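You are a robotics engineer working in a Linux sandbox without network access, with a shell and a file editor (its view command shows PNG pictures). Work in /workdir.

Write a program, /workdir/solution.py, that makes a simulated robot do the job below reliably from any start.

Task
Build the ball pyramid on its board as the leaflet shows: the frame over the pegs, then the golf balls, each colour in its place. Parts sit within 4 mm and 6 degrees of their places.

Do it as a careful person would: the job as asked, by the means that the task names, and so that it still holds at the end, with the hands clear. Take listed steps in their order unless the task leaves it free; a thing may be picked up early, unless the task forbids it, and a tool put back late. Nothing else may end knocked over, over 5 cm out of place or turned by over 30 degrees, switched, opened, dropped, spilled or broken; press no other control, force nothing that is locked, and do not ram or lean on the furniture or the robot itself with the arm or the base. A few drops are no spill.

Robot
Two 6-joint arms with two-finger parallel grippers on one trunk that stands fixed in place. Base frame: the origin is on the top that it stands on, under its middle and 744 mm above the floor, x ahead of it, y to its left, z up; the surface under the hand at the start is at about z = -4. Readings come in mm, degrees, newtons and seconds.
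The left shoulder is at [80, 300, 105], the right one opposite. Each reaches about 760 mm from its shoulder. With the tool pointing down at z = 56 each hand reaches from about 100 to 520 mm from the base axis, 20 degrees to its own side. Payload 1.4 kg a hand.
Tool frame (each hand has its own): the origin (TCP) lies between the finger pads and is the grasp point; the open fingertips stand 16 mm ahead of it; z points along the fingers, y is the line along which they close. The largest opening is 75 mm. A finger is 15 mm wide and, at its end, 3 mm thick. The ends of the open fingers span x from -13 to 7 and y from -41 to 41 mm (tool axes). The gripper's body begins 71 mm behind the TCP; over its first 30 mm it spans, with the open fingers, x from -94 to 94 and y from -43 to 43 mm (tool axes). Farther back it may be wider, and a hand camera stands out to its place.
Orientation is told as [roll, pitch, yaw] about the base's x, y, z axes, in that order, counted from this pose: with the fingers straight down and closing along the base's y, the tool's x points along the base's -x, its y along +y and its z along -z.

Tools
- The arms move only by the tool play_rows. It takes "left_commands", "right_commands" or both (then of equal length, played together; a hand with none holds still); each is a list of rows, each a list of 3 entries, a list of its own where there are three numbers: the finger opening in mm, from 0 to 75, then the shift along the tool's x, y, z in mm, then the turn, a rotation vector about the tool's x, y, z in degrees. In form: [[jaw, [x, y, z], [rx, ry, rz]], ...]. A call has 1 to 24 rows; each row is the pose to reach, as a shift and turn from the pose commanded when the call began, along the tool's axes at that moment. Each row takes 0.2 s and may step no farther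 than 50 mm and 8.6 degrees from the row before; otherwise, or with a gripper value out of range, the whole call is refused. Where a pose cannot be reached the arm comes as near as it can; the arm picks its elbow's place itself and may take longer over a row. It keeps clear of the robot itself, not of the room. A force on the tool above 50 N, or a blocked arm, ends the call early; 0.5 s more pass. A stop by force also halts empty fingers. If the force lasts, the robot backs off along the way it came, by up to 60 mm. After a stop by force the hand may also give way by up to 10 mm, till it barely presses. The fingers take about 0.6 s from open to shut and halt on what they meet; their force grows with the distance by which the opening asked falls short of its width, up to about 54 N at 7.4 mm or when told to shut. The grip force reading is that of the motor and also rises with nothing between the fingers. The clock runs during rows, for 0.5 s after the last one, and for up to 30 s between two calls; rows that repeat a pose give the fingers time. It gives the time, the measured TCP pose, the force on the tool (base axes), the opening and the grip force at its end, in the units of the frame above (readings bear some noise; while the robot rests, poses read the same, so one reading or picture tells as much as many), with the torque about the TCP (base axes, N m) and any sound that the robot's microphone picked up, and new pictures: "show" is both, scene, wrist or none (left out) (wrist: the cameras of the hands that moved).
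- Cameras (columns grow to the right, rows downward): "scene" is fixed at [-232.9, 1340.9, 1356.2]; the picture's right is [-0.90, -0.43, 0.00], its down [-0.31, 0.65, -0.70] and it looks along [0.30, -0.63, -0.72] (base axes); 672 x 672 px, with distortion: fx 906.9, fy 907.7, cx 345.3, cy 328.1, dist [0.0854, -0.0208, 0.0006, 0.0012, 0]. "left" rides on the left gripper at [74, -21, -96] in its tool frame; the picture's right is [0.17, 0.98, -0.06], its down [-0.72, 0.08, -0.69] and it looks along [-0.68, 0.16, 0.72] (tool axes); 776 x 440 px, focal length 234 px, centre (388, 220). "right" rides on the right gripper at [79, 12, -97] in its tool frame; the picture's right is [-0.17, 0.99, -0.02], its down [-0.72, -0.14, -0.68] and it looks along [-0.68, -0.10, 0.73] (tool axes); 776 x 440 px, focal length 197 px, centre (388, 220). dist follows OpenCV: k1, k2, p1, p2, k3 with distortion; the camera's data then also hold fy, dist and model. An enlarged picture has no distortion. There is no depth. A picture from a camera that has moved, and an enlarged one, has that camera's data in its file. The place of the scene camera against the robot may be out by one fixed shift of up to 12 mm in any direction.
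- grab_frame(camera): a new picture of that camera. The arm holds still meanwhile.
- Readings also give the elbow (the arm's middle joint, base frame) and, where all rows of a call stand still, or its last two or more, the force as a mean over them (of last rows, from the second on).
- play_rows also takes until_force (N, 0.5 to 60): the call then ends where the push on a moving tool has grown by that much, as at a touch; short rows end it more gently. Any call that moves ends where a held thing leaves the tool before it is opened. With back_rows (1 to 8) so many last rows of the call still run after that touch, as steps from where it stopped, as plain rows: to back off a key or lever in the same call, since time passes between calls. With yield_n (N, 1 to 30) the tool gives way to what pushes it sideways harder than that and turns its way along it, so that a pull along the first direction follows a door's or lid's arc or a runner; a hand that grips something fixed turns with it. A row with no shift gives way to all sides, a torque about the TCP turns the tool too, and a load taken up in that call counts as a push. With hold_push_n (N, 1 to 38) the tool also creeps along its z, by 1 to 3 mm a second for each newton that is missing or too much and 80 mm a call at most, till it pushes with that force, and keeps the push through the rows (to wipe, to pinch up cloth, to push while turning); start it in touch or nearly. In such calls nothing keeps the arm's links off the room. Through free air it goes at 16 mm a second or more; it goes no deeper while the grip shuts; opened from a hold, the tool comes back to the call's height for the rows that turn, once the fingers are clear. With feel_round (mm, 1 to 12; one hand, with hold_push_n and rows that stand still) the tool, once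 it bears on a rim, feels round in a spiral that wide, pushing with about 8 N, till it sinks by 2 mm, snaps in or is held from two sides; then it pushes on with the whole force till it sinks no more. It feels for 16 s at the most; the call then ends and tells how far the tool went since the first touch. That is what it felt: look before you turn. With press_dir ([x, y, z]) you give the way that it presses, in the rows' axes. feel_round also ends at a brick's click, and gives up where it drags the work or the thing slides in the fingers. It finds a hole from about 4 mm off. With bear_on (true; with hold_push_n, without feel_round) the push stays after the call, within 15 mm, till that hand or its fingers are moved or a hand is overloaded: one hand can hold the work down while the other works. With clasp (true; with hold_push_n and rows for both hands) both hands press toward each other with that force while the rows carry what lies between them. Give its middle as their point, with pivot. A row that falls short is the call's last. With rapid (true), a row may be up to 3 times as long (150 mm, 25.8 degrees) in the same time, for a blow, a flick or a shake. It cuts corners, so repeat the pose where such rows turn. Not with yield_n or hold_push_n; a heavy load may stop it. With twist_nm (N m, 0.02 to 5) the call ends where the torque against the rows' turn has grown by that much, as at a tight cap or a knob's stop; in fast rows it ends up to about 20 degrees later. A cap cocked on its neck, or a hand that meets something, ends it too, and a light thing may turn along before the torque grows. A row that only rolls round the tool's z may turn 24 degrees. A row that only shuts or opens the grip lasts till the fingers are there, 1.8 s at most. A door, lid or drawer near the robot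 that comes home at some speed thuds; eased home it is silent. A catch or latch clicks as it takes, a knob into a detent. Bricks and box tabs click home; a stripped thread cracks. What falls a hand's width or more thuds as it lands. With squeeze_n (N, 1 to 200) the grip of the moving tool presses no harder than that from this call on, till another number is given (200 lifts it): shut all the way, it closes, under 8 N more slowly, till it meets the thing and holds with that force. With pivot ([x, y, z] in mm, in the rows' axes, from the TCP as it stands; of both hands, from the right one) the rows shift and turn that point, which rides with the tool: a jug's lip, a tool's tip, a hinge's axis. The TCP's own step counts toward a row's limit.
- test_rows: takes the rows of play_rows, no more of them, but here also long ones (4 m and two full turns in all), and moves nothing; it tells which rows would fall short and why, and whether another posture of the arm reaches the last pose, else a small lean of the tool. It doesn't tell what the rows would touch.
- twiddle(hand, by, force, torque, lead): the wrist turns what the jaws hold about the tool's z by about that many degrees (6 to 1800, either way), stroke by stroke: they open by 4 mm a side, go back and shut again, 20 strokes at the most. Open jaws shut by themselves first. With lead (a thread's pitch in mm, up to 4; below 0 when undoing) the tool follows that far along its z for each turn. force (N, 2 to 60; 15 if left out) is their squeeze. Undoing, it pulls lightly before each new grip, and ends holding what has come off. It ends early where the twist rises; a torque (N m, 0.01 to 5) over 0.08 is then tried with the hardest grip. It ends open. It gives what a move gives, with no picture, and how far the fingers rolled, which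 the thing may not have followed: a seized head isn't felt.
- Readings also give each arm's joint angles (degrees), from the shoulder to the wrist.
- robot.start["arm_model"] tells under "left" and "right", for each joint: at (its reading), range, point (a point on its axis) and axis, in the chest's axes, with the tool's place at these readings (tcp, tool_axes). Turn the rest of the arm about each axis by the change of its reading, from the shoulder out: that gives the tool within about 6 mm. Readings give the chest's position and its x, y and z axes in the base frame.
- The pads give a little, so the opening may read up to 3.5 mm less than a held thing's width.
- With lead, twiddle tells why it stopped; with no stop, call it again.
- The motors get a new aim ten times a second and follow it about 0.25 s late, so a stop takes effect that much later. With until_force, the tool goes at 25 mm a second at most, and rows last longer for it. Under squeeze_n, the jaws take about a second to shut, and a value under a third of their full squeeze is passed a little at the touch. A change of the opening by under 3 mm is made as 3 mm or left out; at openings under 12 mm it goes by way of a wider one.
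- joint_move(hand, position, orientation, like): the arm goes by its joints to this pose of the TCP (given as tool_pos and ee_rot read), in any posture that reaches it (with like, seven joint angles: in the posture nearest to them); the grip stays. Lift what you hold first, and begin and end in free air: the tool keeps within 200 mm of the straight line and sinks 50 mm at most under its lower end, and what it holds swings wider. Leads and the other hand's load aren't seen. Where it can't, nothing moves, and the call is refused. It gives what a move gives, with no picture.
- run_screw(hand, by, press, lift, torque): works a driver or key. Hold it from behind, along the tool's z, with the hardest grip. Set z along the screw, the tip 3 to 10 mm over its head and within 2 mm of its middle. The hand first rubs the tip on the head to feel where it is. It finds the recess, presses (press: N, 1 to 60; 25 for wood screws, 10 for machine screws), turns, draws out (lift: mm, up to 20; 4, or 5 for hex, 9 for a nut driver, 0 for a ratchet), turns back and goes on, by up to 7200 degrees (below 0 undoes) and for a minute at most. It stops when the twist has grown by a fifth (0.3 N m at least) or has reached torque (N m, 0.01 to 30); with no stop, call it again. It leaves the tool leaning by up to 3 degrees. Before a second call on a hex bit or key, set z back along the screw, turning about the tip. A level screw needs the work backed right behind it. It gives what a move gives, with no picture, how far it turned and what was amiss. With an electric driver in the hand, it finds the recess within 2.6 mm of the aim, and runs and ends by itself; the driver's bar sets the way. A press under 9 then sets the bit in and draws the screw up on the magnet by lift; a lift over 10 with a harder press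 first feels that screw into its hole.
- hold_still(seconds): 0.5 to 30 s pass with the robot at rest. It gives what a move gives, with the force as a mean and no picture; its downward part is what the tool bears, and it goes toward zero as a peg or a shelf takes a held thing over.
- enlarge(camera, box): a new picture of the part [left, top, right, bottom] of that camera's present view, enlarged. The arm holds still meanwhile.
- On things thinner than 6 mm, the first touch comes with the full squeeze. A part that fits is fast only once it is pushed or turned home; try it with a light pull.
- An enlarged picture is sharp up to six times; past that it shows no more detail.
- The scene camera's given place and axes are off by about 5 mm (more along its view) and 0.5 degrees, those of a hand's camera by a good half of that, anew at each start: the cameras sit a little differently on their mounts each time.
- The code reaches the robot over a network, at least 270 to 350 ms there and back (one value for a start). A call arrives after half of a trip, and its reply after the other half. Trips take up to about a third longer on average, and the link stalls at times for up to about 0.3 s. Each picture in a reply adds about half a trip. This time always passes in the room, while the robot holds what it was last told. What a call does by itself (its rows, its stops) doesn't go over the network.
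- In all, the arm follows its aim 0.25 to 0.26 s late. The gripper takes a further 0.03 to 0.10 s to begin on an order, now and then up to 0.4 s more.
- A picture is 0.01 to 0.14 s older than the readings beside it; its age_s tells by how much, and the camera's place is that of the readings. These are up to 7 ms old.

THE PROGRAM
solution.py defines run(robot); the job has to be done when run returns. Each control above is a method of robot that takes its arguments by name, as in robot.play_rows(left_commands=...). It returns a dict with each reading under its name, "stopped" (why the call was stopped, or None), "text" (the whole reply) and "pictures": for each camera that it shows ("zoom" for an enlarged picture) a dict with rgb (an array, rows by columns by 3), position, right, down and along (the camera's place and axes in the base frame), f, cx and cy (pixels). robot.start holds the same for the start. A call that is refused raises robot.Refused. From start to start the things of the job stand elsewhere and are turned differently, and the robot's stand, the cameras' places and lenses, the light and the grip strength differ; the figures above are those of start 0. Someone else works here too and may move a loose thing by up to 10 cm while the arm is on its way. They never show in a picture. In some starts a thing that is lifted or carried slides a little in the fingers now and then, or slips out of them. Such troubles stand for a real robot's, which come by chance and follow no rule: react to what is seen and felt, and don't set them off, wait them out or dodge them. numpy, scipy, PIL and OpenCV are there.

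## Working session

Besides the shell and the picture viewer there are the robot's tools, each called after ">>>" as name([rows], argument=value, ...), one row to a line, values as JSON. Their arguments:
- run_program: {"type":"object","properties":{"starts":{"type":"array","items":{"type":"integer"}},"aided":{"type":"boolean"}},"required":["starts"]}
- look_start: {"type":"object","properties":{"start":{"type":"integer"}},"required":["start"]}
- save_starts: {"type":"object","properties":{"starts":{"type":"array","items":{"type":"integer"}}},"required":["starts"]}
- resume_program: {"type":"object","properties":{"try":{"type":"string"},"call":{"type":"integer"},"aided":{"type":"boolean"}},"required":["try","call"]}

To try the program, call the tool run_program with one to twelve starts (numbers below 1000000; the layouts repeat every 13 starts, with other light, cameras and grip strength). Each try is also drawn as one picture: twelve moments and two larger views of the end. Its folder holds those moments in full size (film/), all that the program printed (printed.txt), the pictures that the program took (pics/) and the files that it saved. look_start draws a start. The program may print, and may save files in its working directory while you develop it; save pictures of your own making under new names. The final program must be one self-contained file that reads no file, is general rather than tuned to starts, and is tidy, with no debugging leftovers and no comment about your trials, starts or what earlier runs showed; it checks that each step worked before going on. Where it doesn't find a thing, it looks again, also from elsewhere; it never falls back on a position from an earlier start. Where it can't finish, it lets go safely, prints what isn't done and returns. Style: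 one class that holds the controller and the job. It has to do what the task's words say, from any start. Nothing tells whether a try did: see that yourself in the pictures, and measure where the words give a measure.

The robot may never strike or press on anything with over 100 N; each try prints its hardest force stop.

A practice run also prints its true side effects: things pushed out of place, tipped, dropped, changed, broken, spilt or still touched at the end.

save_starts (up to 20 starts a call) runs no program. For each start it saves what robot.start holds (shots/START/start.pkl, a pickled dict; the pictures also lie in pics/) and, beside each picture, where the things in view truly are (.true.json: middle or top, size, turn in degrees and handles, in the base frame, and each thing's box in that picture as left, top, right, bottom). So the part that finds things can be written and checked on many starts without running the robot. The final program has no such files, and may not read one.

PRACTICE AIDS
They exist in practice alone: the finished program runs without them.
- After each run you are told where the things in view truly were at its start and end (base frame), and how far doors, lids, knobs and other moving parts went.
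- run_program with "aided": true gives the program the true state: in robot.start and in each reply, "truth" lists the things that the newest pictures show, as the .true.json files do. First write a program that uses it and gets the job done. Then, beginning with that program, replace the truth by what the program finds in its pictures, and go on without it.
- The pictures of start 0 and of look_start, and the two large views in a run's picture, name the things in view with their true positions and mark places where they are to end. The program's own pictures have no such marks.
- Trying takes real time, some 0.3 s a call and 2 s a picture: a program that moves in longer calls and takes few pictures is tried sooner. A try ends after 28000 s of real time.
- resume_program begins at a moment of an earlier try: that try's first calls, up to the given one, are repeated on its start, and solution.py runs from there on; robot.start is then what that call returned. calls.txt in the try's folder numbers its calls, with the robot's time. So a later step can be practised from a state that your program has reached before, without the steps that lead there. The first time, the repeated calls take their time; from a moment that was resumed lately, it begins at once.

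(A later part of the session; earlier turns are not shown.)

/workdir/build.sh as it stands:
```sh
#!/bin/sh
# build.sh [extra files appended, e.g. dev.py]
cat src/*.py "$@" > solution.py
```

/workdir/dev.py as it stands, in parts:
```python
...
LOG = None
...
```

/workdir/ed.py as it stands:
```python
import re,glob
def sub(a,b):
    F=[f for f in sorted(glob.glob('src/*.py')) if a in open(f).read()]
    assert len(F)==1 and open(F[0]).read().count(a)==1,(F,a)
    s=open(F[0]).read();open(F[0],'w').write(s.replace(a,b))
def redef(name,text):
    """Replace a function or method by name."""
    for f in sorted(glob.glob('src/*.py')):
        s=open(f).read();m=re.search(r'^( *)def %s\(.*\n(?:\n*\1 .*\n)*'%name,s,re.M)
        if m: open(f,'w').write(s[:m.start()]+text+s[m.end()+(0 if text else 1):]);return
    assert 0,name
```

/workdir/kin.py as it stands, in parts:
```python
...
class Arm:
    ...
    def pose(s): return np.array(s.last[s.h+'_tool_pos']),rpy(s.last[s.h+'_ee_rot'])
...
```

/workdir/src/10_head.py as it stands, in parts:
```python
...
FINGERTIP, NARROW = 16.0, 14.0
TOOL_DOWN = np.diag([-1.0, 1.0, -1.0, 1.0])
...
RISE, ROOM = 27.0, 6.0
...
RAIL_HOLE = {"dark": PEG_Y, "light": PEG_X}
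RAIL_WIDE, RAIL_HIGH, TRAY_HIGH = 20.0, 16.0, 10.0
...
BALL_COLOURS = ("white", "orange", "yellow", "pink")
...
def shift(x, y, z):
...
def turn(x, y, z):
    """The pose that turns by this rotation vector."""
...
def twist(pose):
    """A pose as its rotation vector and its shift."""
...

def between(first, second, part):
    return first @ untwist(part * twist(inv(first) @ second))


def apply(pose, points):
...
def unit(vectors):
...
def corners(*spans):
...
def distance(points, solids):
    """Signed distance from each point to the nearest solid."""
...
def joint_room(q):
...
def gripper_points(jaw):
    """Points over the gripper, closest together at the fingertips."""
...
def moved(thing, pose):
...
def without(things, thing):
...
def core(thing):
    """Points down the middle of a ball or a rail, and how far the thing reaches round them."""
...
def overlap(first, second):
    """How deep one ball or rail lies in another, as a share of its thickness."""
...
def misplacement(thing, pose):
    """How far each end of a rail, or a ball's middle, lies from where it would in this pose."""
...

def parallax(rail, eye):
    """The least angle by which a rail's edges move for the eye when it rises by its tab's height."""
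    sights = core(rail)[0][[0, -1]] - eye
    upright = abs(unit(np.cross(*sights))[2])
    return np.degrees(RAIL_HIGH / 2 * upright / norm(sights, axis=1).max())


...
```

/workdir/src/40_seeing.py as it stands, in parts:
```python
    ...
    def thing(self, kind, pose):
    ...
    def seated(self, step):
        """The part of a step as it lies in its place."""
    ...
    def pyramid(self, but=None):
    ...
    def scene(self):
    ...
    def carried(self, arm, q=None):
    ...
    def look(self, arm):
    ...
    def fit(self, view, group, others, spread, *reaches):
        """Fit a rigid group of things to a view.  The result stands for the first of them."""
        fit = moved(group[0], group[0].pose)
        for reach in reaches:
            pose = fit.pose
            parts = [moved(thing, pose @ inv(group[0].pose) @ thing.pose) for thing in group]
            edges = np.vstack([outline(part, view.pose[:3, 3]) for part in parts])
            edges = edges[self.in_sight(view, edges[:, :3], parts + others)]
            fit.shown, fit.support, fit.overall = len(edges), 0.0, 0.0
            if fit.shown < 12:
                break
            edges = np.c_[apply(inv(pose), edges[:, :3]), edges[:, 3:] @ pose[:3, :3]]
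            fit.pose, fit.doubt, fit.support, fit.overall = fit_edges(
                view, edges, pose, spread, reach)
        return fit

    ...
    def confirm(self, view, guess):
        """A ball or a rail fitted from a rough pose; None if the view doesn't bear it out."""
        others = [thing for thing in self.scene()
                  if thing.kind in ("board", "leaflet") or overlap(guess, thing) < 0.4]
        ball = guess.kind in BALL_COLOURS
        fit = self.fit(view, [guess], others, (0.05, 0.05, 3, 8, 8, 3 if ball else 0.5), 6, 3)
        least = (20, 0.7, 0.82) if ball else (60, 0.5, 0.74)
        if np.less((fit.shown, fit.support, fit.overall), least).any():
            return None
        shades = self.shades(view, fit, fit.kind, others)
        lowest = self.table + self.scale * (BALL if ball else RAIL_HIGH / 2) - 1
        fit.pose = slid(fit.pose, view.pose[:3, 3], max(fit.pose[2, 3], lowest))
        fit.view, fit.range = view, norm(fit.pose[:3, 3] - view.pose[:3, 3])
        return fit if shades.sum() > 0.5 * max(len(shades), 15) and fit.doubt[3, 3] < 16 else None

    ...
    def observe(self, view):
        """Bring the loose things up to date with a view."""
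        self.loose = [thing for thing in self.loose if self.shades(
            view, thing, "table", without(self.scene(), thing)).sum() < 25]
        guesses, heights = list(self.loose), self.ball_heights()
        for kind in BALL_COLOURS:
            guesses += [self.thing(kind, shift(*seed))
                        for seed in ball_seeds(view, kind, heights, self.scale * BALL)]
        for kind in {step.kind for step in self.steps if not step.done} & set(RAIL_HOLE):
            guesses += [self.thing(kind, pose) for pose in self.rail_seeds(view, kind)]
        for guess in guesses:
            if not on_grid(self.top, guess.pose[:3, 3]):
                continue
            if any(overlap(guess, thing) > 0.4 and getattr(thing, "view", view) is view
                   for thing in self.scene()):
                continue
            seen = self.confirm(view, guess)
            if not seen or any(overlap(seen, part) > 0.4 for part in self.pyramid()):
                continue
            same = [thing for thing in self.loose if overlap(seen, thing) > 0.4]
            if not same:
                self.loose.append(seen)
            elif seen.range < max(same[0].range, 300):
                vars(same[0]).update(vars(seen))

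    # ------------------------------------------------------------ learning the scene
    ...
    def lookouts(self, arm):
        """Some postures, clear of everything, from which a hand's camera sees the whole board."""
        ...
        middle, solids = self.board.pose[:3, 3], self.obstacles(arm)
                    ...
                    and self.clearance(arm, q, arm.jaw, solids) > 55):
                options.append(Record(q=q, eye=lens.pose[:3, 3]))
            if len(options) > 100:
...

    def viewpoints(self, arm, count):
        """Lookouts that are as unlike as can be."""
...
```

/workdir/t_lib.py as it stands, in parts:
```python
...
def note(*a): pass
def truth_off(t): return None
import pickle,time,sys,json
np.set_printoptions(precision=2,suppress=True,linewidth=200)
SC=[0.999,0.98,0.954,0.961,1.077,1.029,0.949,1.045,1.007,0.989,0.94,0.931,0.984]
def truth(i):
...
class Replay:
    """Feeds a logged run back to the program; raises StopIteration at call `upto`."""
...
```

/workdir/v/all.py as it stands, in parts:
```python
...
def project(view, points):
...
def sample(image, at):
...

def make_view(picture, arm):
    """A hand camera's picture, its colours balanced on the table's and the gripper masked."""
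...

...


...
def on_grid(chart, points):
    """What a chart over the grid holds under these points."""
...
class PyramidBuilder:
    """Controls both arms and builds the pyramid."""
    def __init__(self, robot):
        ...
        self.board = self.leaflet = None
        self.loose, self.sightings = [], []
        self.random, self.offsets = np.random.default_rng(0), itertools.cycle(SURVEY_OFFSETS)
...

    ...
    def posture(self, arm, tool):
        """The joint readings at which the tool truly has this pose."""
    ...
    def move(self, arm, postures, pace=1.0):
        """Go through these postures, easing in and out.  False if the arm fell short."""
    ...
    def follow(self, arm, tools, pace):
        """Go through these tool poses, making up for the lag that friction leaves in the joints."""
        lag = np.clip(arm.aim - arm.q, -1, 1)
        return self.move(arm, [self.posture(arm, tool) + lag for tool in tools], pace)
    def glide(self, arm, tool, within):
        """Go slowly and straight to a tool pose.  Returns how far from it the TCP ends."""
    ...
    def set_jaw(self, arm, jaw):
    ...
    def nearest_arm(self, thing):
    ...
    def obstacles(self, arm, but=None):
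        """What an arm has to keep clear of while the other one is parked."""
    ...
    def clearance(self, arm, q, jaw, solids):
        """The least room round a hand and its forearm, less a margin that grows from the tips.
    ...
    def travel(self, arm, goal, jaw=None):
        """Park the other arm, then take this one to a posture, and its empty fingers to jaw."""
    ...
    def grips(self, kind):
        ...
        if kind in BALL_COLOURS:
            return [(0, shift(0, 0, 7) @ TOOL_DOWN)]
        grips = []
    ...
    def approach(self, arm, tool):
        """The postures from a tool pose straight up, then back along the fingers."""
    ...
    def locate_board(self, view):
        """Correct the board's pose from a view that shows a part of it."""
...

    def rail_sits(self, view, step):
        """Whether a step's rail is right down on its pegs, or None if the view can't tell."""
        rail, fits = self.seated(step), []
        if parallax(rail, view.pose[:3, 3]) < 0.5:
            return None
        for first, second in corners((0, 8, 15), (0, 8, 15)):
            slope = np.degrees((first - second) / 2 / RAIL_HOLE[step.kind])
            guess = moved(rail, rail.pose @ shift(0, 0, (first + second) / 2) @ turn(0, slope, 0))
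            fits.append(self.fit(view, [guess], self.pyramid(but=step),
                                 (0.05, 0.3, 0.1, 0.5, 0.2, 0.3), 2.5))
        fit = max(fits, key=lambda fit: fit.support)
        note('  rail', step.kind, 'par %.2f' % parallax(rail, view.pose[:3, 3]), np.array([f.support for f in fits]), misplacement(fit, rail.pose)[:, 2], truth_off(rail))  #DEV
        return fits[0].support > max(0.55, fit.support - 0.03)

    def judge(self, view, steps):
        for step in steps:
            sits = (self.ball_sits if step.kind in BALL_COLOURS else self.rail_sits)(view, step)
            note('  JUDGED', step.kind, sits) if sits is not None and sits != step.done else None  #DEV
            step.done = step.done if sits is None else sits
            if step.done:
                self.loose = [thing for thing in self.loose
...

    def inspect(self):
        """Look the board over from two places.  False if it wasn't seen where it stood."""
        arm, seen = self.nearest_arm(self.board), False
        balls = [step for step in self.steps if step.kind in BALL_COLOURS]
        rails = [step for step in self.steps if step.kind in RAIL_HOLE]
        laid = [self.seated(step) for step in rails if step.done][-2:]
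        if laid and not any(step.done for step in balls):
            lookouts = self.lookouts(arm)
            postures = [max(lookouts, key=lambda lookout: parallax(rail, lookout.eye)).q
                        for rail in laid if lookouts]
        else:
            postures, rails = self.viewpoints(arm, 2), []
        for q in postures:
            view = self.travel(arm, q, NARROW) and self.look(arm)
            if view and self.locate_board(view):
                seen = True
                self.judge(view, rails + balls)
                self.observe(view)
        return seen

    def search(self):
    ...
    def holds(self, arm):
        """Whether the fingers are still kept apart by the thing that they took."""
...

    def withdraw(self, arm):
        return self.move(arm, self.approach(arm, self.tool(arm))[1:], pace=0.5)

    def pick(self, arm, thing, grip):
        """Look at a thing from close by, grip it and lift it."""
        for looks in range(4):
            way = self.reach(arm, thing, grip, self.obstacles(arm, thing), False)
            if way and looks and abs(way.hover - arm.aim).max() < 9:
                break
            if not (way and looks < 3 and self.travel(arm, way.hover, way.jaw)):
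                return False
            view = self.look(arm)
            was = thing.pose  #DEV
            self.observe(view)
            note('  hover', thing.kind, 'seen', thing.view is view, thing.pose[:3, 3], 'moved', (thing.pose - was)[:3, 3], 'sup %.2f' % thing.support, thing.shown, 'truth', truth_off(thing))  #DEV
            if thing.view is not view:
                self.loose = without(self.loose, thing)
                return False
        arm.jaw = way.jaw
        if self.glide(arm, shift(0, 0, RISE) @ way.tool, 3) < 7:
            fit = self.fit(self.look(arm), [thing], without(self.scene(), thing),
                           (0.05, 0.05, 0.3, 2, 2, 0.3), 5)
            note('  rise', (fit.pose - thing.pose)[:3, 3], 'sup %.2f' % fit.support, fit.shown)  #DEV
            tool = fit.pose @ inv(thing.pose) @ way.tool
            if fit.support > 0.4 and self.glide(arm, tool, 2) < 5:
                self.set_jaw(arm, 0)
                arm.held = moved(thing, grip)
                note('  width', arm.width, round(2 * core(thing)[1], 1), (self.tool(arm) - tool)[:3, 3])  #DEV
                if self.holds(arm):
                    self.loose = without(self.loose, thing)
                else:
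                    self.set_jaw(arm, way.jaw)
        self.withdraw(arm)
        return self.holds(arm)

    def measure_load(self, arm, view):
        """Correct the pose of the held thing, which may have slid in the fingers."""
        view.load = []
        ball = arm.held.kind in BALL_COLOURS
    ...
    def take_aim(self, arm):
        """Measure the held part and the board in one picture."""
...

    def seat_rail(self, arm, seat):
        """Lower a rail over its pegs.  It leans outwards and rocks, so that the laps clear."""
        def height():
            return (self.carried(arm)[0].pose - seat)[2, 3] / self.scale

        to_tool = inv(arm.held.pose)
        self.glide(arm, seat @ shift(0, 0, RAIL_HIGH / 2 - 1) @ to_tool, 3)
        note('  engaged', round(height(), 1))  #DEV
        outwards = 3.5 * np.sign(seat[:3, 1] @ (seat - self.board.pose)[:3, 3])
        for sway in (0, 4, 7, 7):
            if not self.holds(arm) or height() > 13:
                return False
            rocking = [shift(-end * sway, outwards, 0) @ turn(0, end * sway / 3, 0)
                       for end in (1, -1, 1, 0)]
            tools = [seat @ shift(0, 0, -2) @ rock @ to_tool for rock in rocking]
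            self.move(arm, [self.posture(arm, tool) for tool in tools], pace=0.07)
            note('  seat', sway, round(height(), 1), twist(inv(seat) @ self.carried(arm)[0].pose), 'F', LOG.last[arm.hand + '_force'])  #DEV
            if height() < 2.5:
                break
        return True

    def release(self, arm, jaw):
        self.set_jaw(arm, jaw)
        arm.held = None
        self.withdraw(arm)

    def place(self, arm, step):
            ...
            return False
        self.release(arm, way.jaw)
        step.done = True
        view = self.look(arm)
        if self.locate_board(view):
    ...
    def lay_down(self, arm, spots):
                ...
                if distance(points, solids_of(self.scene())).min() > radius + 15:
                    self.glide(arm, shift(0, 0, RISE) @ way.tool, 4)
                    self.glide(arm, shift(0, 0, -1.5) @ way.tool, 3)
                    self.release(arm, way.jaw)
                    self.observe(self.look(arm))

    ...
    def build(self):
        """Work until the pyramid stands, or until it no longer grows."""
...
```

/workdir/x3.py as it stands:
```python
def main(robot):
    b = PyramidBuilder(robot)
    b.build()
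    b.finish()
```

```bash
cd /workdir && cat > v/e4.py <<'E'
exec(open('ed.py').read())
sub('''def between(first, second, part):''','''def apart(first, second):
    """The angle and the distance between two poses."""
    return norm(twist(inv(first) @ second).reshape(2, 3), axis=1)


def between(first, second, part):''')
sub("self.loose, self.sightings = [], []","self.loose, self.sightings, self.mishaps = [], [], []")
sub("lag = np.clip(arm.aim - arm.q, -1, 1)","lag = np.clip(arm.aim - arm.q, -1.6, 1.6)")
sub("options.append(Record(q=q, eye=lens.pose[:3, 3]))","options.append(Record(**vars(lens)))")
redef('reach','''    def reach(self, arm, thing, grip, solids, placing, former=None):
        """The best way for an arm to take or leave a thing in its pose with this grip, or None.

        It keeps close to a former way, and shuns those that have failed.
        """
        width = 2 * core(thing)[1]
        drops = (0, 2, 4, 7) if placing else (0,)
        jaws = ((0, width + 12), (0.5, width + 6)) if placing else ((0, width + 16), (3, width + 8))
        turnings = [(awkward, pose @ inv(grip)) for awkward, pose in self.turnings(arm, thing)]
        if former:
            turnings = [(apart(former.tool, tool)[0] / 4, tool) for _, tool in turnings]
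        options = [(awkward + narrow + drop / 2, shift(0, 0, drop) @ tool, jaw)
                   for awkward, tool in turnings for drop in drops for narrow, jaw in jaws]
        nearby = [part for part in solids if distance(thing.pose[:3, 3], [part]) < 90]
        best = Record(cost=np.inf)
        for cost, tool, jaw in sorted(options, key=lambda option: option[0]):
            if cost >= best.cost:
                break
            if joint_room(self.posture(arm, tool)) < 1:
                continue
            hand = apply(tool, gripper_points(round(jaw)))
            cost += 4 * (not on_grid(self.bare, hand[hand[:, 2] < self.table + TRAY_HIGH]).all())
            cost += sum(5 * np.exp(-norm(apart(failed, tool) / 30) ** 2) for failed in self.mishaps)
            room = distance(hand, nearby).min()
            if room < 0 or cost + ROOM - room >= best.cost:
                continue
            postures = self.approach(arm, tool)
            slack = min(map(joint_room, postures))
            points, radius = core(moved(thing, self.tool(arm, postures[3]) @ grip))
            room = min(ROOM, slack, distance(points, nearby).min() - radius)
            for q in postures:
                if room > 0 and cost + ROOM - room < best.cost:
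                    room = min(room, self.clearance(arm, q, jaw, solids))
            if room > 0 and cost + ROOM - room < best.cost:
                best = Record(cost=cost + ROOM - room, tool=tool, jaw=jaw, hover=postures[-1])
        return best if best.cost < np.inf else None
''')
redef('rail_sits','''    def rail_sits(self, view, step):
        """Whether a step's rail is right down on its pegs, or None if the view can't tell.

        A rail that hangs on the pegs is listed as loose.
        """
        rail, fits = self.seated(step), []
        if parallax(rail, view) < 0.45:
            return None
        for first, second in corners((0, 8, 15), (0, 8, 15)):
            slope = np.degrees((first - second) / 2 / RAIL_HOLE[step.kind])
            guess = moved(rail, rail.pose @ shift(0, 0, (first + second) / 2) @ turn(0, slope, 0))
            fits.append(self.fit(view, [guess], self.pyramid(but=step),
                                 (0.05, 0.3, 0.1, 0.5, 0.2, 0.3), 2.5))
        fit = max(fits, key=lambda fit: fit.overall)
        note('  rail', step.kind, 'par %.2f' % parallax(rail, view), fits[0].shown, np.array([f.overall for f in fits]), truth_off(rail))  #DEV
        sits = fits[0].overall > max(0.65, fit.overall - 0.04)
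        if not sits and fit.overall > 0.75:
            self.enter(fit)
        return sits
''')
redef('parallax','''''')
sub('''def make_view(picture, arm):''','''def parallax(rail, view):
    """The least angle by which a rail moves in a view as it rises by half its height.

    It counts for less where a part of the rail is out of the picture.
    """
    points = core(rail)[0]
    sights = points[[0, -1]] - view.pose[:3, 3]
    upright = abs(unit(np.cross(*sights))[2])
    shown = sample(view.open, project(view, points)).mean()
    return shown * np.degrees(RAIL_HIGH / 2 * upright / norm(sights, axis=1).max())


def make_view(picture, arm):''')
sub('''        fit = moved(group[0], group[0].pose)
        for reach in reaches:''','''        fit = moved(group[0], group[0].pose)
        fit.view, fit.range = view, apart(view.pose, fit.pose)[1]
        for reach in reaches:''')
sub('''        fit.view, fit.range = view, norm(fit.pose[:3, 3] - view.pose[:3, 3])
''','')
sub('''            if not seen or any(overlap(seen, part) > 0.4 for part in self.pyramid()):
                continue
            same = [thing for thing in self.loose if overlap(seen, thing) > 0.4]
            if not same:
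                self.loose.append(seen)
            elif seen.range < max(same[0].range, 300):
                vars(same[0]).update(vars(seen))
''','''            if seen and not any(overlap(seen, part) > 0.4 for part in self.pyramid()):
                self.enter(seen)

    def enter(self, seen):
        """List a thing as loose, or renew its entry unless that was made from much nearer."""
        same = [thing for thing in self.loose if overlap(seen, thing) > 0.4]
        if not same:
            self.loose.append(seen)
        elif seen.range < max(same[0].range, 300):
            vars(same[0]).update(vars(seen))
''')
sub('''        for kind in {step.kind for step in self.steps if not step.done} & set(RAIL_HOLE):''','''        for kind in sorted({step.kind for step in self.steps if not step.done} & set(RAIL_HOLE)):''')
redef('inspect','''    def inspect(self):
        """Look the board over from two places.  False if it wasn't seen where it stood."""
        arm, seen = self.nearest_arm(self.board), False
        last = self.pyramid()[-1].kind
        if last in BALL_COLOURS:
            steps = [step for step in self.steps if step.kind in BALL_COLOURS]
            postures = self.viewpoints(arm, 2)
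        else:
            steps = [step for step in self.steps if step.kind in RAIL_HOLE][2 * (last == "light"):]
            lookouts = self.lookouts(arm)
            postures = [max(lookouts, key=functools.partial(parallax, self.seated(step))).q
                        for step in steps[:2] if lookouts]
        for q in postures:
            view = self.travel(arm, q, NARROW) and self.look(arm)
            if view and self.locate_board(view):
                seen = True
                self.judge(view, steps)
                self.observe(view)
        return seen
''')
redef('pick','''    def pick(self, arm, thing, grip):
        """Look at a thing from close by, grip it and lift it."""
        way = None
        for looks in range(4):
            way = self.reach(arm, thing, grip, self.obstacles(arm, thing), False, way)
            if way and looks and abs(way.hover - arm.aim).max() < 9:
                break
            if not way:
                return False
            if looks == 3 or not self.travel(arm, way.hover, way.jaw):
                return self.shun(way)
            view = self.look(arm)
            was = thing.pose  #DEV
            self.observe(view)
            note('  hover', thing.kind, 'seen', thing.view is view, thing.pose[:3, 3], 'moved', (thing.pose - was)[:3, 3], 'sup %.2f' % thing.support, thing.shown, 'truth', truth_off(thing))  #DEV
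            if thing.view is not view:
                self.loose = without(self.loose, thing)
                return self.shun(way)
        arm.jaw = way.jaw
        if self.glide(arm, shift(0, 0, RISE) @ way.tool, 3) < 7:
            fit = self.fit(self.look(arm), [thing], without(self.scene(), thing),
                           (0.05, 0.05, 0.3, 2, 2, 1), 8, 4)
            note('  rise', (fit.pose - thing.pose)[:3, 3], 'sup %.2f %.2f' % (fit.support, fit.overall), fit.shown)  #DEV
            tool = fit.pose @ inv(thing.pose) @ way.tool
            if fit.overall > 0.6 and self.glide(arm, tool, 2) < 5:
                self.set_jaw(arm, 0)
                arm.held = moved(thing, grip)
                note('  width', arm.width, round(2 * core(thing)[1], 1), (self.tool(arm) - tool)[:3, 3])  #DEV
                if self.holds(arm):
                    self.loose = without(self.loose, thing)
                else:
                    self.set_jaw(arm, way.jaw)
        self.withdraw(arm)
        return self.holds(arm) or self.shun(way)
''')
sub('''    def withdraw(self, arm):
        return''','''    def shun(self, way):
        """Note that a way has failed."""
        self.mishaps.append(way.tool)
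        return False

    def withdraw(self, arm):
        return''')
redef('seat_rail','''    def seat_rail(self, arm, seat):
        """Lower a rail over its pegs and let it go.  False if it missed them.

        The laps clear each other where the rails lie outwards, so a finger strokes it that way.
        """
        def press(offsets):
            tools = [seat @ shift(along, outwards * out, -2) @ to_tool for along, out in offsets]
            self.move(arm, [self.posture(arm, tool) for tool in tools], pace=0.08)

        to_tool = inv(arm.held.pose)
        outwards = np.sign(seat[:3, 1] @ (seat - self.board.pose)[:3, 3])
        self.glide(arm, seat @ shift(0, 0, 5) @ to_tool, 3)
        note('  engaged', round((self.carried(arm)[0].pose - seat)[2, 3], 1))  #DEV
        if not self.holds(arm) or (self.carried(arm)[0].pose - seat)[2, 3] > 13 * self.scale:
            return False
        press([(0, 3.5)])
        note('  seat', twist(inv(seat) @ self.carried(arm)[0].pose), 'F', LOG.last[arm.hand + '_force'])  #DEV
        self.release(arm, self.scale * RAIL_WIDE + 6)
        press([(0, 6), (5, 6), (-5, 6), (0, 0)])
        return True
''')
redef('release','''    def release(self, arm, jaw):
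        self.set_jaw(arm, jaw)
        arm.held = None
''')
redef('place','''    def set_down(self, arm, step, way):
        """Line the held part up over its place, lower it and let it go.  False if that failed."""
        on_board = inv(self.board.pose) @ way.tool @ arm.held.pose
        for _ in range(4):
            above = shift(0, 0, RISE) @ self.board.pose @ on_board
            if self.glide(arm, above @ inv(arm.held.pose), 1.3) > 7 or not self.take_aim(arm):
                return False
            seat = self.board.pose @ on_board
            off = norm(misplacement(self.carried(arm)[0], seat)[:, :2], axis=1).max()
            note('  off', *misplacement(self.carried(arm)[0], seat))  #DEV
            if off < 2:
                break
        if step.kind in RAIL_HOLE:
            seat[2, 3] = self.seated(step).pose[2, 3]
            return self.seat_rail(arm, seat)
        if self.glide(arm, seat @ inv(arm.held.pose), 2.5) < 9 and self.holds(arm):
            self.release(arm, way.jaw)
            return True
        return False

    def place(self, arm, step):
        """Set the held part into its place on the board, and see whether it sits."""
        way = None
        for looks in range(4):
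            way = self.reach(arm, self.seated(step), arm.held.pose, self.obstacles(arm), True, way)
            if way and looks and abs(way.hover - arm.aim).max() < 9:
                break
            if not way:
                return False
            if looks == 3 or not (self.travel(arm, way.hover) and self.take_aim(arm)):
                return self.shun(way)
        note('  way %.1f' % way.cost, way.hover, 'drop %.0f' % (way.tool @ arm.held.pose - self.seated(step).pose)[2, 3])  #DEV
        step.done = self.set_down(arm, step, way)
        self.withdraw(arm)
        view = self.look(arm)
        if step.done and self.locate_board(view):
            self.judge(view, [step])
            self.observe(view)
        note('  placed', step.done, 'truth', truth_off(self.seated(step)))  #DEV
        return step.done or self.shun(way)
''')
sub('''                    self.release(arm, way.jaw)
                    self.observe(self.look(arm))''','''                    self.release(arm, way.jaw)
                    self.withdraw(arm)
                    self.observe(self.look(arm))''')
sub('''                    self.glide(arm, shift(0, 0, RISE) @ way.tool, 4)
                    self.glide(arm, shift(0, 0, -1.5) @ way.tool, 3)
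                    self.release(arm, way.jaw)
''','''                    if all(self.glide(arm, shift(0, 0, up) @ way.tool, 3) < 7 for up in (RISE, -1.5)):
                        self.release(arm, way.jaw)
''')
sub('''        if self.holds(arm):
            self.withdraw(arm)
            self.lay_down''','''        if self.holds(arm):
            self.lay_down''')
sub("return [(0, shift(0, 0, 7) @ TOOL_DOWN)]","return [(0, shift(0, 0, 6) @ TOOL_DOWN)]")
E
python3 v/e4.py && ./build.sh dev.py x3.py && python3 -c "
from t_lib import *
r=Replay('runs/011_start26',70);b=PyramidBuilder(r)
try: b.build()
except StopIteration: print('ok',r.n,[t.kind for t in b.loose])
except Exception as e:
    import traceback; traceback.print_exc(); print(r.n)
" 2>&1 | tail -8; sed -n '/^def misplacement/,/^def line_edge/p' src/10_head.py
```

```text
  File "v/all.py", line 1260, in pick
    if self.glide(arm, shift(0, 0, RISE) @ way.tool, 3) < 7:
       ~~~~~~~~~~^^^^^^^^^^^^^^^^^^^^^^^^^^^^^^^^^^^^^^
  File "v/all.py", line 658, in glide
    note('   glide', off, round(askew, 2), 'F', LOG.last[arm.hand + '_force'])  #DEV
                                                ^^^
NameError: name 'LOG' is not defined
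50
def misplacement(thing, pose):
    """How far each end of a rail, or a ball's middle, lies from where it would in this pose."""
    return (core(thing)[0] - core(moved(thing, pose))[0])[[0, -1]]



def line_edge(start, end, step=4.0):
```

```bash
cd /workdir && python3 - <<'E'
exec(open('ed.py').read())
sub("\n\n\n\ndef line_edge","\n\n\ndef line_edge")
s=open('t_lib.py').read().replace("def truth_off(t): return None\n","def truth_off(t): return None\nimport collections\nLOG=Record(last=collections.defaultdict(int))\n");open('t_lib.py','w').write(s)
E
./build.sh dev.py x3.py; python3 -c "import solution"
```

```text
(no output)
```

>>> run_program(starts=[39,40,41,43,44,45,46,47,50,51], aided=true)

```text
start 39: the program ran to its end; ended at 1289 s after 482 calls; force stops 0; side effects: none; picture: runs/013_start39/film.png
truly, at the start (base frame, mm): pyramid board middle [297.0, 189.0, 16.0], turned 169.0 degrees; dark rail middle [469.0, 142.0, 4.0], turned -84.0 degrees; light rail middle [345.0, 0.0, 4.0], turned 1.0 degrees; dark rail middle [311.0, -52.0, 4.0], turned 170.0 degrees; light rail middle [292.0, 371.0, 4.0], turned 160.0 degrees; orange golf ball middle [566.0, 547.0, 17.0], turned -34.0 degrees; white golf ball middle [179.0, -296.0, 17.0], turned -164.0 degrees; orange golf ball middle [494.0, 323.0, 17.0], turned 51.0 degrees; white golf ball middle [250.0, -288.0, 17.0], turned -90.0 degrees; white golf ball middle [368.0, 518.0, 22.0], turned 167.0 degrees; white golf ball middle [260.0, -199.0, 22.0], turned -177.0 degrees; orange golf ball middle [227.0, 660.0, 17.0], turned 69.0 degrees; white golf ball middle [268.0, -125.0, 22.0], turned -33.0 degrees; orange golf ball middle [520.0, -112.0, 17.0], turned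 112.0 degrees; yellow golf ball middle [500.0, 639.0, 17.0], turned -20.0 degrees; yellow golf ball middle [133.0, -62.0, 17.0], turned 30.0 degrees
truly, at the end (base frame, mm): pyramid board middle [297.0, 189.0, 16.0], turned 169.0 degrees; dark rail middle [206.0, 195.0, 25.0], turned -101.0 degrees; light rail middle [310.0, 260.0, 26.0], turned -11.0 degrees; dark rail middle [383.0, 161.0, 25.0], turned 79.0 degrees; light rail middle [278.0, 96.0, 26.0], turned 169.0 degrees; orange golf ball middle [348.0, 214.0, 33.0], turned -23.0 degrees; white golf ball middle [294.0, 178.0, 33.0], turned -88.0 degrees; orange golf ball middle [258.0, 232.0, 33.0], turned 88.0 degrees; white golf ball middle [303.0, 223.0, 33.0], turned 122.0 degrees; white golf ball middle [249.0, 187.0, 33.0], turned 125.0 degrees; white golf ball middle [340.0, 169.0, 33.0], turned -130.0 degrees; orange golf ball middle [331.0, 124.0, 33.0], turned -59.0 degrees; white golf ball middle [286.0, 133.0, 33.0], turned -10.0 degrees; orange golf ball middle [241.0, 141.0, 33.0], turned -118.0 degrees; yellow golf ball middle [321.0, 196.0, 60.0], turned -27.0 degrees; yellow golf ball middle [313.0, 151.0, 60.0], turned 51.0 degrees
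The pyramid is built.

start 40: the program ran to its end; ended at 1316 s after 436 calls; force stops 0; side effects: bp side is still touched; picture: runs/013_start40/film.png
truly, at the start (base frame, mm): pyramid board middle [345.0, -126.0, 16.0], turned -85.0 degrees; dark rail middle [109.0, -126.0, 4.0], turned -88.0 degrees; light rail middle [452.0, -319.0, 4.0], turned 173.0 degrees; dark rail middle [286.0, 88.0, 4.0], turned 6.0 degrees; light rail middle [285.0, 37.0, 4.0], turned 179.0 degrees; orange golf ball middle [264.0, 328.0, 17.0], turned -173.0 degrees; white golf ball middle [113.0, -443.0, 17.0], turned -76.0 degrees; orange golf ball middle [378.0, 177.0, 22.0], turned -173.0 degrees; white golf ball middle [269.0, -610.0, 17.0], turned -178.0 degrees; white golf ball middle [103.0, 15.0, 17.0], turned -145.0 degrees; white golf ball middle [633.0, -381.0, 17.0], turned -92.0 degrees; orange golf ball middle [398.0, 390.0, 17.0], turned -25.0 degrees; white golf ball middle [487.0, -559.0, 17.0], turned 0.0 degrees; orange golf ball middle [514.0, -232.0, 17.0], turned 90.0 degrees; yellow golf ball middle [71.0, 161.0, 17.0], turned 84.0 degrees; yellow golf ball middle [322.0, -280.0, 17.0], turned -84.0 degrees
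truly, at the end (base frame, mm): pyramid board middle [274.0, -123.0, 16.0], turned -5.0 degrees; dark rail middle [180.0, -506.0, 224.0], turned 123.0 degrees; light rail middle [452.0, -319.0, 4.0], turned 173.0 degrees; dark rail middle [363.0, -121.0, 25.0], turned 85.0 degrees; light rail middle [285.0, 38.0, 4.0], turned 179.0 degrees; orange golf ball middle [264.0, 328.0, 17.0], turned -173.0 degrees; white golf ball middle [113.0, -443.0, 17.0], turned -76.0 degrees; orange golf ball middle [378.0, 177.0, 22.0], turned -173.0 degrees; white golf ball middle [269.0, -610.0, 17.0], turned -178.0 degrees; white golf ball middle [103.0, 15.0, 17.0], turned -145.0 degrees; white golf ball middle [633.0, -381.0, 17.0], turned -92.0 degrees; white golf ball middle [487.0, -559.0, 17.0], turned 0.0 degrees; orange golf ball middle [514.0, -232.0, 17.0], turned 90.0 degrees; yellow golf ball middle [71.0, 161.0, 17.0], turned 84.0 degrees; yellow golf ball middle [313.0, -373.0, 17.0], turned -73.0 degrees; yellow golf ball middle [477.0, 104.0, 17.0], turned 28.0 degrees
Not in place: dark rail, light rail, light rail, white ball, white ball, white ball, white ball, white ball, orange ball, orange ball, orange ball, orange ball, yellow ball, yellow ball, yellow ball, yellow ball, pink ball

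start 41: the program ran to its end; ended at 1318 s after 491 calls; force stops 0; side effects: none; picture: runs/013_start41/film.png
truly, at the start (base frame, mm): pyramid board middle [298.0, 186.0, 12.0], turned -94.0 degrees; dark rail middle [348.0, 336.0, 0.0], turned -9.0 degrees; light rail middle [192.0, 49.0, 0.0], turned -3.0 degrees; dark rail middle [284.0, 441.0, 0.0], turned -4.0 degrees; light rail middle [301.0, -13.0, 0.0], turned -4.0 degrees; orange golf ball middle [473.0, 338.0, 13.0], turned 32.0 degrees; white golf ball middle [134.0, -38.0, 13.0], turned -19.0 degrees; orange golf ball middle [179.0, 376.0, 13.0], turned 8.0 degrees; white golf ball middle [26.0, 153.0, 13.0], turned -29.0 degrees; white golf ball middle [555.0, 582.0, 13.0], turned -3.0 degrees; white golf ball middle [246.0, -262.0, 13.0], turned 145.0 degrees; orange golf ball middle [332.0, 696.0, 13.0], turned 152.0 degrees; white golf ball middle [325.0, -143.0, 18.0], turned -80.0 degrees; orange golf ball middle [420.0, -265.0, 13.0], turned 3.0 degrees; yellow golf ball middle [151.0, 491.0, 13.0], turned 139.0 degrees; yellow golf ball middle [518.0, -105.0, 13.0], turned 57.0 degrees
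truly, at the end (base frame, mm): pyramid board middle [298.0, 186.0, 12.0], turned -94.0 degrees; dark rail middle [303.0, 99.0, 21.0], turned -4.0 degrees; light rail middle [387.0, 180.0, 21.0], turned 86.0 degrees; dark rail middle [314.0, 272.0, 21.0], turned -4.0 degrees; light rail middle [229.0, 191.0, 21.0], turned 86.0 degrees; orange golf ball middle [261.0, 145.0, 28.0], turned -12.0 degrees; white golf ball middle [352.0, 182.0, 28.0], turned 37.0 degrees; orange golf ball middle [355.0, 226.0, 28.0], turned -31.0 degrees; white golf ball middle [311.0, 229.0, 28.0], turned 166.0 degrees; white golf ball middle [305.0, 142.0, 28.0], turned -132.0 degrees; orange golf ball middle [349.0, 139.0, 28.0], turned 62.0 degrees; white golf ball middle [264.0, 188.0, 28.0], turned -50.0 degrees; orange golf ball middle [267.0, 232.0, 28.0], turned 160.0 degrees; yellow golf ball middle [331.0, 206.0, 54.0], turned 38.0 degrees; yellow golf ball middle [285.0, 165.0, 54.0], turned 127.0 degrees; yellow golf ball middle [328.0, 162.0, 54.0], turned -149.0 degrees
The pyramid is built.

start 43: the program ran to its end; ended at 910 s after 375 calls; force stops 0; side effects: none; picture: runs/013_start43/film.png
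truly, at the start (base frame, mm): pyramid board middle [294.0, -269.0, 18.0], turned -90.0 degrees; dark rail middle [300.0, -109.0, 5.0], turned -9.0 degrees; light rail middle [408.0, -55.0, 5.0], turned -174.0 degrees; dark rail middle [337.0, -428.0, 5.0], turned 10.0 degrees; light rail middle [356.0, -498.0, 5.0], turned -6.0 degrees; orange golf ball middle [71.0, -142.0, 19.0], turned -130.0 degrees; white golf ball middle [500.0, -498.0, 19.0], turned 127.0 degrees; orange golf ball middle [486.0, -153.0, 19.0], turned -110.0 degrees; white golf ball middle [542.0, -684.0, 19.0], turned -79.0 degrees; white golf ball middle [145.0, 104.0, 19.0], turned -41.0 degrees; white golf ball middle [134.0, -635.0, 19.0], turned -41.0 degrees; orange golf ball middle [559.0, 82.0, 19.0], turned 14.0 degrees; white golf ball middle [477.0, -362.0, 19.0], turned 101.0 degrees; orange golf ball middle [600.0, -579.0, 19.0], turned 131.0 degrees; yellow golf ball middle [213.0, 187.0, 19.0], turned 173.0 degrees; yellow golf ball middle [51.0, -577.0, 19.0], turned 19.0 degrees
truly, at the end (base frame, mm): pyramid board middle [294.0, -269.0, 18.0], turned -90.0 degrees; dark rail middle [305.0, -367.0, 28.0], turned 0.0 degrees; light rail middle [396.0, -270.0, 28.0], turned -90.0 degrees; dark rail middle [306.0, -172.0, 28.0], turned 0.0 degrees; light rail middle [216.0, -268.0, 28.0], turned -90.0 degrees; orange golf ball middle [256.0, -318.0, 36.0], turned 132.0 degrees; white golf ball middle [306.0, -220.0, 36.0], turned -145.0 degrees; orange golf ball middle [257.0, -220.0, 36.0], turned -84.0 degrees; white golf ball middle [306.0, -269.0, 36.0], turned -41.0 degrees; white golf ball middle [355.0, -269.0, 36.0], turned -116.0 degrees; white golf ball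 middle [256.0, -269.0, 36.0], turned 58.0 degrees; orange golf ball middle [355.0, -319.0, 36.0], turned -49.0 degrees; white golf ball middle [306.0, -319.0, 36.0], turned 43.0 degrees; orange golf ball middle [355.0, -220.0, 36.0], turned 157.0 degrees; yellow golf ball middle [331.0, -245.0, 66.0], turned 180.0 degrees; yellow golf ball middle [281.0, -244.0, 66.0], turned 160.0 degrees
The pyramid is built.

start 44: the program ran to its end; ended at 1523 s after 517 calls; force stops 0; side effects: none; picture: runs/013_start44/film.png
truly, at the start (base frame, mm): pyramid board middle [257.0, 302.0, 17.0], turned -101.0 degrees; dark rail middle [306.0, 450.0, 4.0], turned -14.0 degrees; light rail middle [300.0, 106.0, 4.0], turned -25.0 degrees; dark rail middle [330.0, 495.0, 4.0], turned -11.0 degrees; light rail middle [253.0, 47.0, 4.0], turned -5.0 degrees; orange golf ball middle [453.0, 712.0, 18.0], turned -127.0 degrees; white golf ball middle [508.0, -65.0, 18.0], turned 8.0 degrees; orange golf ball middle [322.0, 735.0, 18.0], turned 9.0 degrees; white golf ball middle [395.0, -173.0, 18.0], turned 6.0 degrees; white golf ball middle [90.0, 499.0, 18.0], turned 51.0 degrees; white golf ball middle [245.0, -177.0, 18.0], turned -177.0 degrees; orange golf ball middle [529.0, 517.0, 18.0], turned 104.0 degrees; white golf ball middle [95.0, 16.0, 18.0], turned -169.0 degrees; orange golf ball middle [454.0, 283.0, 18.0], turned -34.0 degrees; yellow golf ball middle [242.0, 587.0, 23.0], turned -133.0 degrees; yellow golf ball middle [50.0, -95.0, 18.0], turned 41.0 degrees
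truly, at the end (base frame, mm): pyramid board middle [257.0, 303.0, 17.0], turned -101.0 degrees; dark rail middle [286.0, 392.0, 27.0], turned -11.0 degrees; light rail middle [352.0, 283.0, 27.0], turned 79.0 degrees; dark rail middle [250.0, 209.0, 27.0], turned -11.0 degrees; light rail middle [165.0, -511.0, 6.0], turned -47.0 degrees; orange golf ball middle [453.0, 712.0, 18.0], turned -127.0 degrees; white golf ball middle [508.0, -65.0, 18.0], turned 8.0 degrees; orange golf ball middle [322.0, 735.0, 18.0], turned 9.0 degrees; white golf ball middle [90.0, 499.0, 18.0], turned 51.0 degrees; white golf ball middle [245.0, -177.0, 18.0], turned -177.0 degrees; orange golf ball middle [529.0, 517.0, 18.0], turned 104.0 degrees; white golf ball middle [95.0, 16.0, 18.0], turned -169.0 degrees; orange golf ball middle [454.0, 283.0, 18.0], turned -34.0 degrees; yellow golf ball middle [242.0, 587.0, 23.0], turned -133.0 degrees; yellow golf ball middle [50.0, -95.0, 18.0], turned 41.0 degrees; yellow golf ball middle [594.0, 603.0, 18.0], turned -141.0 degrees
Not in place: light rail, white ball, white ball, white ball, white ball, white ball, orange ball, orange ball, orange ball, orange ball, yellow ball, yellow ball, yellow ball, yellow ball, pink ball

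start 45: the program ran to its end; ended at 1003 s after 408 calls; force stops 0; side effects: none; picture: runs/013_start45/film.png
truly, at the start (base frame, mm): pyramid board middle [303.0, -251.0, 13.0], turned -177.0 degrees; dark rail middle [335.0, -116.0, 2.0], turned 3.0 degrees; light rail middle [428.0, -412.0, 2.0], turned 15.0 degrees; dark rail middle [353.0, -26.0, 2.0], turned 7.0 degrees; light rail middle [293.0, -495.0, 2.0], turned 11.0 degrees; orange golf ball middle [109.0, -156.0, 14.0], turned -120.0 degrees; white golf ball middle [347.0, -554.0, 19.0], turned -54.0 degrees; orange golf ball middle [555.0, 123.0, 14.0], turned -13.0 degrees; white golf ball middle [567.0, -627.0, 14.0], turned -38.0 degrees; white golf ball middle [495.0, -187.0, 14.0], turned -157.0 degrees; white golf ball middle [290.0, -568.0, 19.0], turned 49.0 degrees; orange golf ball middle [106.0, 179.0, 14.0], turned 36.0 degrees; white golf ball middle [155.0, -421.0, 14.0], turned -13.0 degrees; orange golf ball middle [529.0, -473.0, 14.0], turned -137.0 degrees; yellow golf ball middle [162.0, -24.0, 14.0], turned 89.0 degrees; yellow golf ball middle [156.0, -698.0, 14.0], turned 64.0 degrees
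truly, at the end (base frame, mm): pyramid board middle [303.0, -252.0, 13.0], turned -178.0 degrees; dark rail middle [218.0, -266.0, 22.0], turned 92.0 degrees; light rail middle [300.0, -183.0, 23.0], turned 2.0 degrees; dark rail middle [389.0, -259.0, 22.0], turned 92.0 degrees; light rail middle [306.0, -341.0, 23.0], turned 2.0 degrees; orange golf ball middle [258.0, -220.0, 29.0], turned -29.0 degrees; white golf ball middle [347.0, -260.0, 29.0], turned -3.0 degrees; orange golf ball middle [262.0, -307.0, 29.0], turned -112.0 degrees; white golf ball middle [303.0, -262.0, 29.0], turned 6.0 degrees; white golf ball middle [260.0, -264.0, 29.0], turned 78.0 degrees; orange golf ball middle [345.0, -217.0, 29.0], turned 109.0 degrees; white golf ball middle [302.0, -218.0, 29.0], turned 62.0 degrees; orange golf ball middle [349.0, -304.0, 29.0], turned -124.0 degrees; yellow golf ball middle [324.0, -239.0, 55.0], turned 61.0 degrees; yellow golf ball middle [281.0, -241.0, 55.0], turned -119.0 degrees; yellow golf ball middle [326.0, -283.0, 55.0], turned 25.0 degrees
The pyramid is built.

start 46: the program ran to its end; ended at 1147 s after 422 calls; force stops 0; side effects: none; picture: runs/013_start46/film.png
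truly, at the start (base frame, mm): pyramid board middle [255.0, 229.0, 16.0], turned -88.0 degrees; dark rail middle [343.0, 383.0, 3.0], turned -13.0 degrees; light rail middle [270.0, 82.0, 3.0], turned -3.0 degrees; dark rail middle [285.0, 445.0, 3.0], turned -3.0 degrees; light rail middle [260.0, 11.0, 3.0], turned -4.0 degrees; orange golf ball middle [116.0, 429.0, 17.0], turned -5.0 degrees; white golf ball middle [323.0, -300.0, 17.0], turned 134.0 degrees; orange golf ball middle [380.0, 697.0, 17.0], turned 152.0 degrees; white golf ball middle [555.0, -56.0, 17.0], turned -167.0 degrees; white golf ball middle [116.0, 651.0, 17.0], turned -24.0 degrees; white golf ball middle [246.0, -90.0, 22.0], turned -95.0 degrees; orange golf ball middle [207.0, 678.0, 17.0], turned 12.0 degrees; white golf ball middle [99.0, 3.0, 17.0], turned 27.0 degrees; orange golf ball middle [468.0, 13.0, 17.0], turned -38.0 degrees; yellow golf ball middle [573.0, 572.0, 17.0], turned -163.0 degrees; yellow golf ball middle [65.0, -105.0, 17.0], turned 155.0 degrees
truly, at the end (base frame, mm): pyramid board middle [255.0, 229.0, 16.0], turned -88.0 degrees; dark rail middle [263.0, 324.0, 26.0], turned 2.0 degrees; light rail middle [179.0, 226.0, 26.0], turned -88.0 degrees; dark rail middle [270.0, 135.0, 26.0], turned 2.0 degrees; light rail middle [353.0, 233.0, 26.0], turned -88.0 degrees; orange golf ball middle [220.0, 179.0, 34.0], turned 111.0 degrees; orange golf ball middle [316.0, 183.0, 34.0], turned 115.0 degrees; white golf ball middle [314.0, 231.0, 34.0], turned -119.0 degrees; white golf ball middle [218.0, 227.0, 34.0], turned -36.0 degrees; orange golf ball middle [312.0, 279.0, 34.0], turned -24.0 degrees; white golf ball middle [264.0, 277.0, 34.0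], turned 141.0 degrees; orange golf ball middle [216.0, 275.0, 34.0], turned 38.0 degrees; yellow golf ball middle [241.0, 252.0, 63.0], turned 163.0 degrees; yellow golf ball middle [289.0, 254.0, 63.0], turned -114.0 degrees; yellow golf ball middle [243.0, 204.0, 63.0], turned 140.0 degrees; yellow golf ball middle [291.0, 206.0, 63.0], turned -72.0 degrees
The pyramid is built.

start 47: the program ran to its end; ended at 936 s after 372 calls; force stops 0; side effects: none; picture: runs/013_start47/film.png
truly, at the start (base frame, mm): pyramid board middle [282.0, -275.0, 11.0], turned -99.0 degrees; dark rail middle [295.0, -101.0, -2.0], turned -16.0 degrees; light rail middle [184.0, -430.0, -2.0], turned 171.0 degrees; dark rail middle [129.0, 135.0, -2.0], turned 75.0 degrees; light rail middle [314.0, -489.0, -2.0], turned -4.0 degrees; orange golf ball middle [411.0, 162.0, 12.0], turned -8.0 degrees; white golf ball middle [321.0, -569.0, 17.0], turned -171.0 degrees; orange golf ball middle [43.0, -105.0, 12.0], turned 175.0 degrees; white golf ball middle [292.0, -741.0, 12.0], turned 9.0 degrees; white golf ball middle [313.0, 174.0, 12.0], turned 155.0 degrees; white golf ball middle [137.0, -508.0, 12.0], turned 172.0 degrees; orange golf ball middle [306.0, -37.0, 12.0], turned -42.0 degrees; white golf ball middle [518.0, -671.0, 12.0], turned -147.0 degrees; orange golf ball middle [448.0, -320.0, 12.0], turned 11.0 degrees; yellow golf ball middle [477.0, -83.0, 12.0], turned 109.0 degrees; yellow golf ball middle [35.0, -505.0, 12.0], turned -157.0 degrees
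truly, at the end (base frame, mm): pyramid board middle [282.0, -275.0, 11.0], turned -99.0 degrees; dark rail middle [280.0, -367.0, 20.0], turned -9.0 degrees; light rail middle [210.0, -264.0, 20.0], turned -99.0 degrees; dark rail middle [307.0, -187.0, 20.0], turned -9.0 degrees; light rail middle [376.0, -290.0, 20.0], turned 81.0 degrees; orange golf ball middle [345.0, -238.0, 28.0], turned -29.0 degrees; white golf ball middle [300.0, -231.0, 28.0], turned -70.0 degrees; orange golf ball middle [332.0, -329.0, 28.0], turned 74.0 degrees; white golf ball middle [293.0, -277.0, 28.0], turned 119.0 degrees; white golf ball middle [247.0, -270.0, 28.0], turned 83.0 degrees; white golf ball middle [286.0, -322.0, 28.0], turned 177.0 degrees; orange golf ball middle [240.0, -315.0, 28.0], turned -137.0 degrees; white golf ball middle [339.0, -283.0, 28.0], turned -100.0 degrees; orange golf ball middle [254.0, -224.0, 28.0], turned 141.0 degrees; yellow golf ball middle [273.0, -250.0, 55.0], turned 159.0 degrees; yellow golf ball middle [267.0, -296.0, 55.0], turned -46.0 degrees
The pyramid is built.

start 50: the program did not end by itself; ended at 398 s after 143 calls; force stops 0; side effects: none; picture: runs/013_start50/film.png
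truly, at the start (base frame, mm): pyramid board middle [342.0, -273.0, 16.0], turned -90.0 degrees; dark rail middle [327.0, -95.0, 4.0], turned 12.0 degrees; light rail middle [367.0, -419.0, 4.0], turned 9.0 degrees; dark rail middle [323.0, -21.0, 4.0], turned 7.0 degrees; light rail middle [361.0, -463.0, 4.0], turned 7.0 degrees; orange golf ball middle [254.0, 252.0, 16.0], turned 49.0 degrees; white golf ball middle [512.0, -241.0, 16.0], turned 115.0 degrees; orange golf ball middle [266.0, 186.0, 16.0], turned -90.0 degrees; white golf ball middle [178.0, -89.0, 16.0], turned -169.0 degrees; orange golf ball middle [501.0, -16.0, 16.0], turned -173.0 degrees; white golf ball middle [332.0, -612.0, 21.0], turned -95.0 degrees; orange golf ball middle [528.0, -349.0, 16.0], turned 149.0 degrees; yellow golf ball middle [609.0, 56.0, 16.0], turned 12.0 degrees; yellow golf ball middle [654.0, -633.0, 16.0], turned -119.0 degrees; yellow golf ball middle [397.0, 207.0, 16.0], turned -78.0 degrees; yellow golf ball middle [510.0, -429.0, 16.0], turned -165.0 degrees
truly, at the end (base frame, mm): pyramid board middle [342.0, -273.0, 16.0], turned -90.0 degrees; dark rail middle [351.0, -189.0, 24.0], turned 0.0 degrees; light rail middle [430.0, -273.0, 24.0], turned 90.0 degrees; dark rail middle [352.0, -358.0, 24.0], turned 0.0 degrees; light rail middle [275.0, -499.0, 4.0], turned 7.0 degrees; orange golf ball middle [254.0, 252.0, 16.0], turned 49.0 degrees; white golf ball middle [512.0, -241.0, 16.0], turned 115.0 degrees; orange golf ball middle [266.0, 186.0, 16.0], turned -90.0 degrees; white golf ball middle [162.0, -453.0, 16.0], turned 94.0 degrees; white golf ball middle [178.0, -89.0, 16.0], turned -169.0 degrees; white golf ball middle [98.0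, -447.0, 16.0], turned 66.0 degrees; white golf ball middle [332.0, -612.0, 21.0], turned -95.0 degrees; orange golf ball middle [528.0, -349.0, 16.0], turned 149.0 degrees; yellow golf ball middle [609.0, 56.0, 16.0], turned 12.0 degrees; yellow golf ball middle [654.0, -633.0, 16.0], turned -119.0 degrees; yellow golf ball middle [510.0, -429.0, 16.0], turned -165.0 degrees

start 51: the program ran to its end; ended at 1069 s after 414 calls; force stops 0; side effects: none; picture: runs/013_start51/film.png
truly, at the start (base frame, mm): pyramid board middle [263.0, 290.0, 14.0], turned -82.0 degrees; dark rail middle [241.0, 449.0, 2.0], turned -5.0 degrees; light rail middle [228.0, 100.0, 2.0], turned 175.0 degrees; dark rail middle [283.0, 485.0, 2.0], turned -7.0 degrees; light rail middle [249.0, 30.0, 2.0], turned 7.0 degrees; white golf ball middle [317.0, -34.0, 20.0], turned -3.0 degrees; orange golf ball middle [27.0, 705.0, 15.0], turned 171.0 degrees; white golf ball middle [441.0, 158.0, 15.0], turned -163.0 degrees; white golf ball middle [436.0, 440.0, 15.0], turned -14.0 degrees; white golf ball middle [146.0, -123.0, 15.0], turned 13.0 degrees; orange golf ball middle [556.0, 573.0, 15.0], turned 94.0 degrees; white golf ball middle [476.0, -195.0, 15.0], turned -157.0 degrees; orange golf ball middle [464.0, 74.0, 15.0], turned -130.0 degrees; yellow golf ball middle [468.0, 530.0, 15.0], turned -68.0 degrees; yellow golf ball middle [314.0, -222.0, 15.0], turned 145.0 degrees; yellow golf ball middle [67.0, 540.0, 15.0], turned 124.0 degrees
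truly, at the end (base frame, mm): pyramid board middle [263.0, 290.0, 14.0], turned -82.0 degrees; dark rail middle [286.0, 203.0, 23.0], turned 8.0 degrees; light rail middle [192.0, 280.0, 23.0], turned 98.0 degrees; dark rail middle [261.0, 380.0, 23.0], turned 8.0 degrees; light rail middle [355.0, 303.0, 23.0], turned -82.0 degrees; orange golf ball middle [223.0, 330.0, 30.0], turned -67.0 degrees; white golf ball middle [229.0, 285.0, 30.0], turned 67.0 degrees; orange golf ball middle [235.0, 241.0, 30.0], turned 14.0 degrees; white golf ball middle [280.0, 247.0, 30.0], turned -92.0 degrees; white golf ball middle [319.0, 298.0, 30.0], turned 91.0 degrees; orange golf ball middle [325.0, 253.0, 30.0], turned 35.0 degrees; white golf ball middle [274.0, 291.0, 30.0], turned -76.0 degrees; orange golf ball middle [313.0, 342.0, 30.0], turned -61.0 degrees; yellow golf ball middle [248.0, 311.0, 58.0], turned -136.0 degrees; yellow golf ball middle [293.0, 317.0, 58.0], turned -137.0 degrees; yellow golf ball middle [299.0, 272.0, 58.0], turned -5.0 degrees
The pyramid is built.
```

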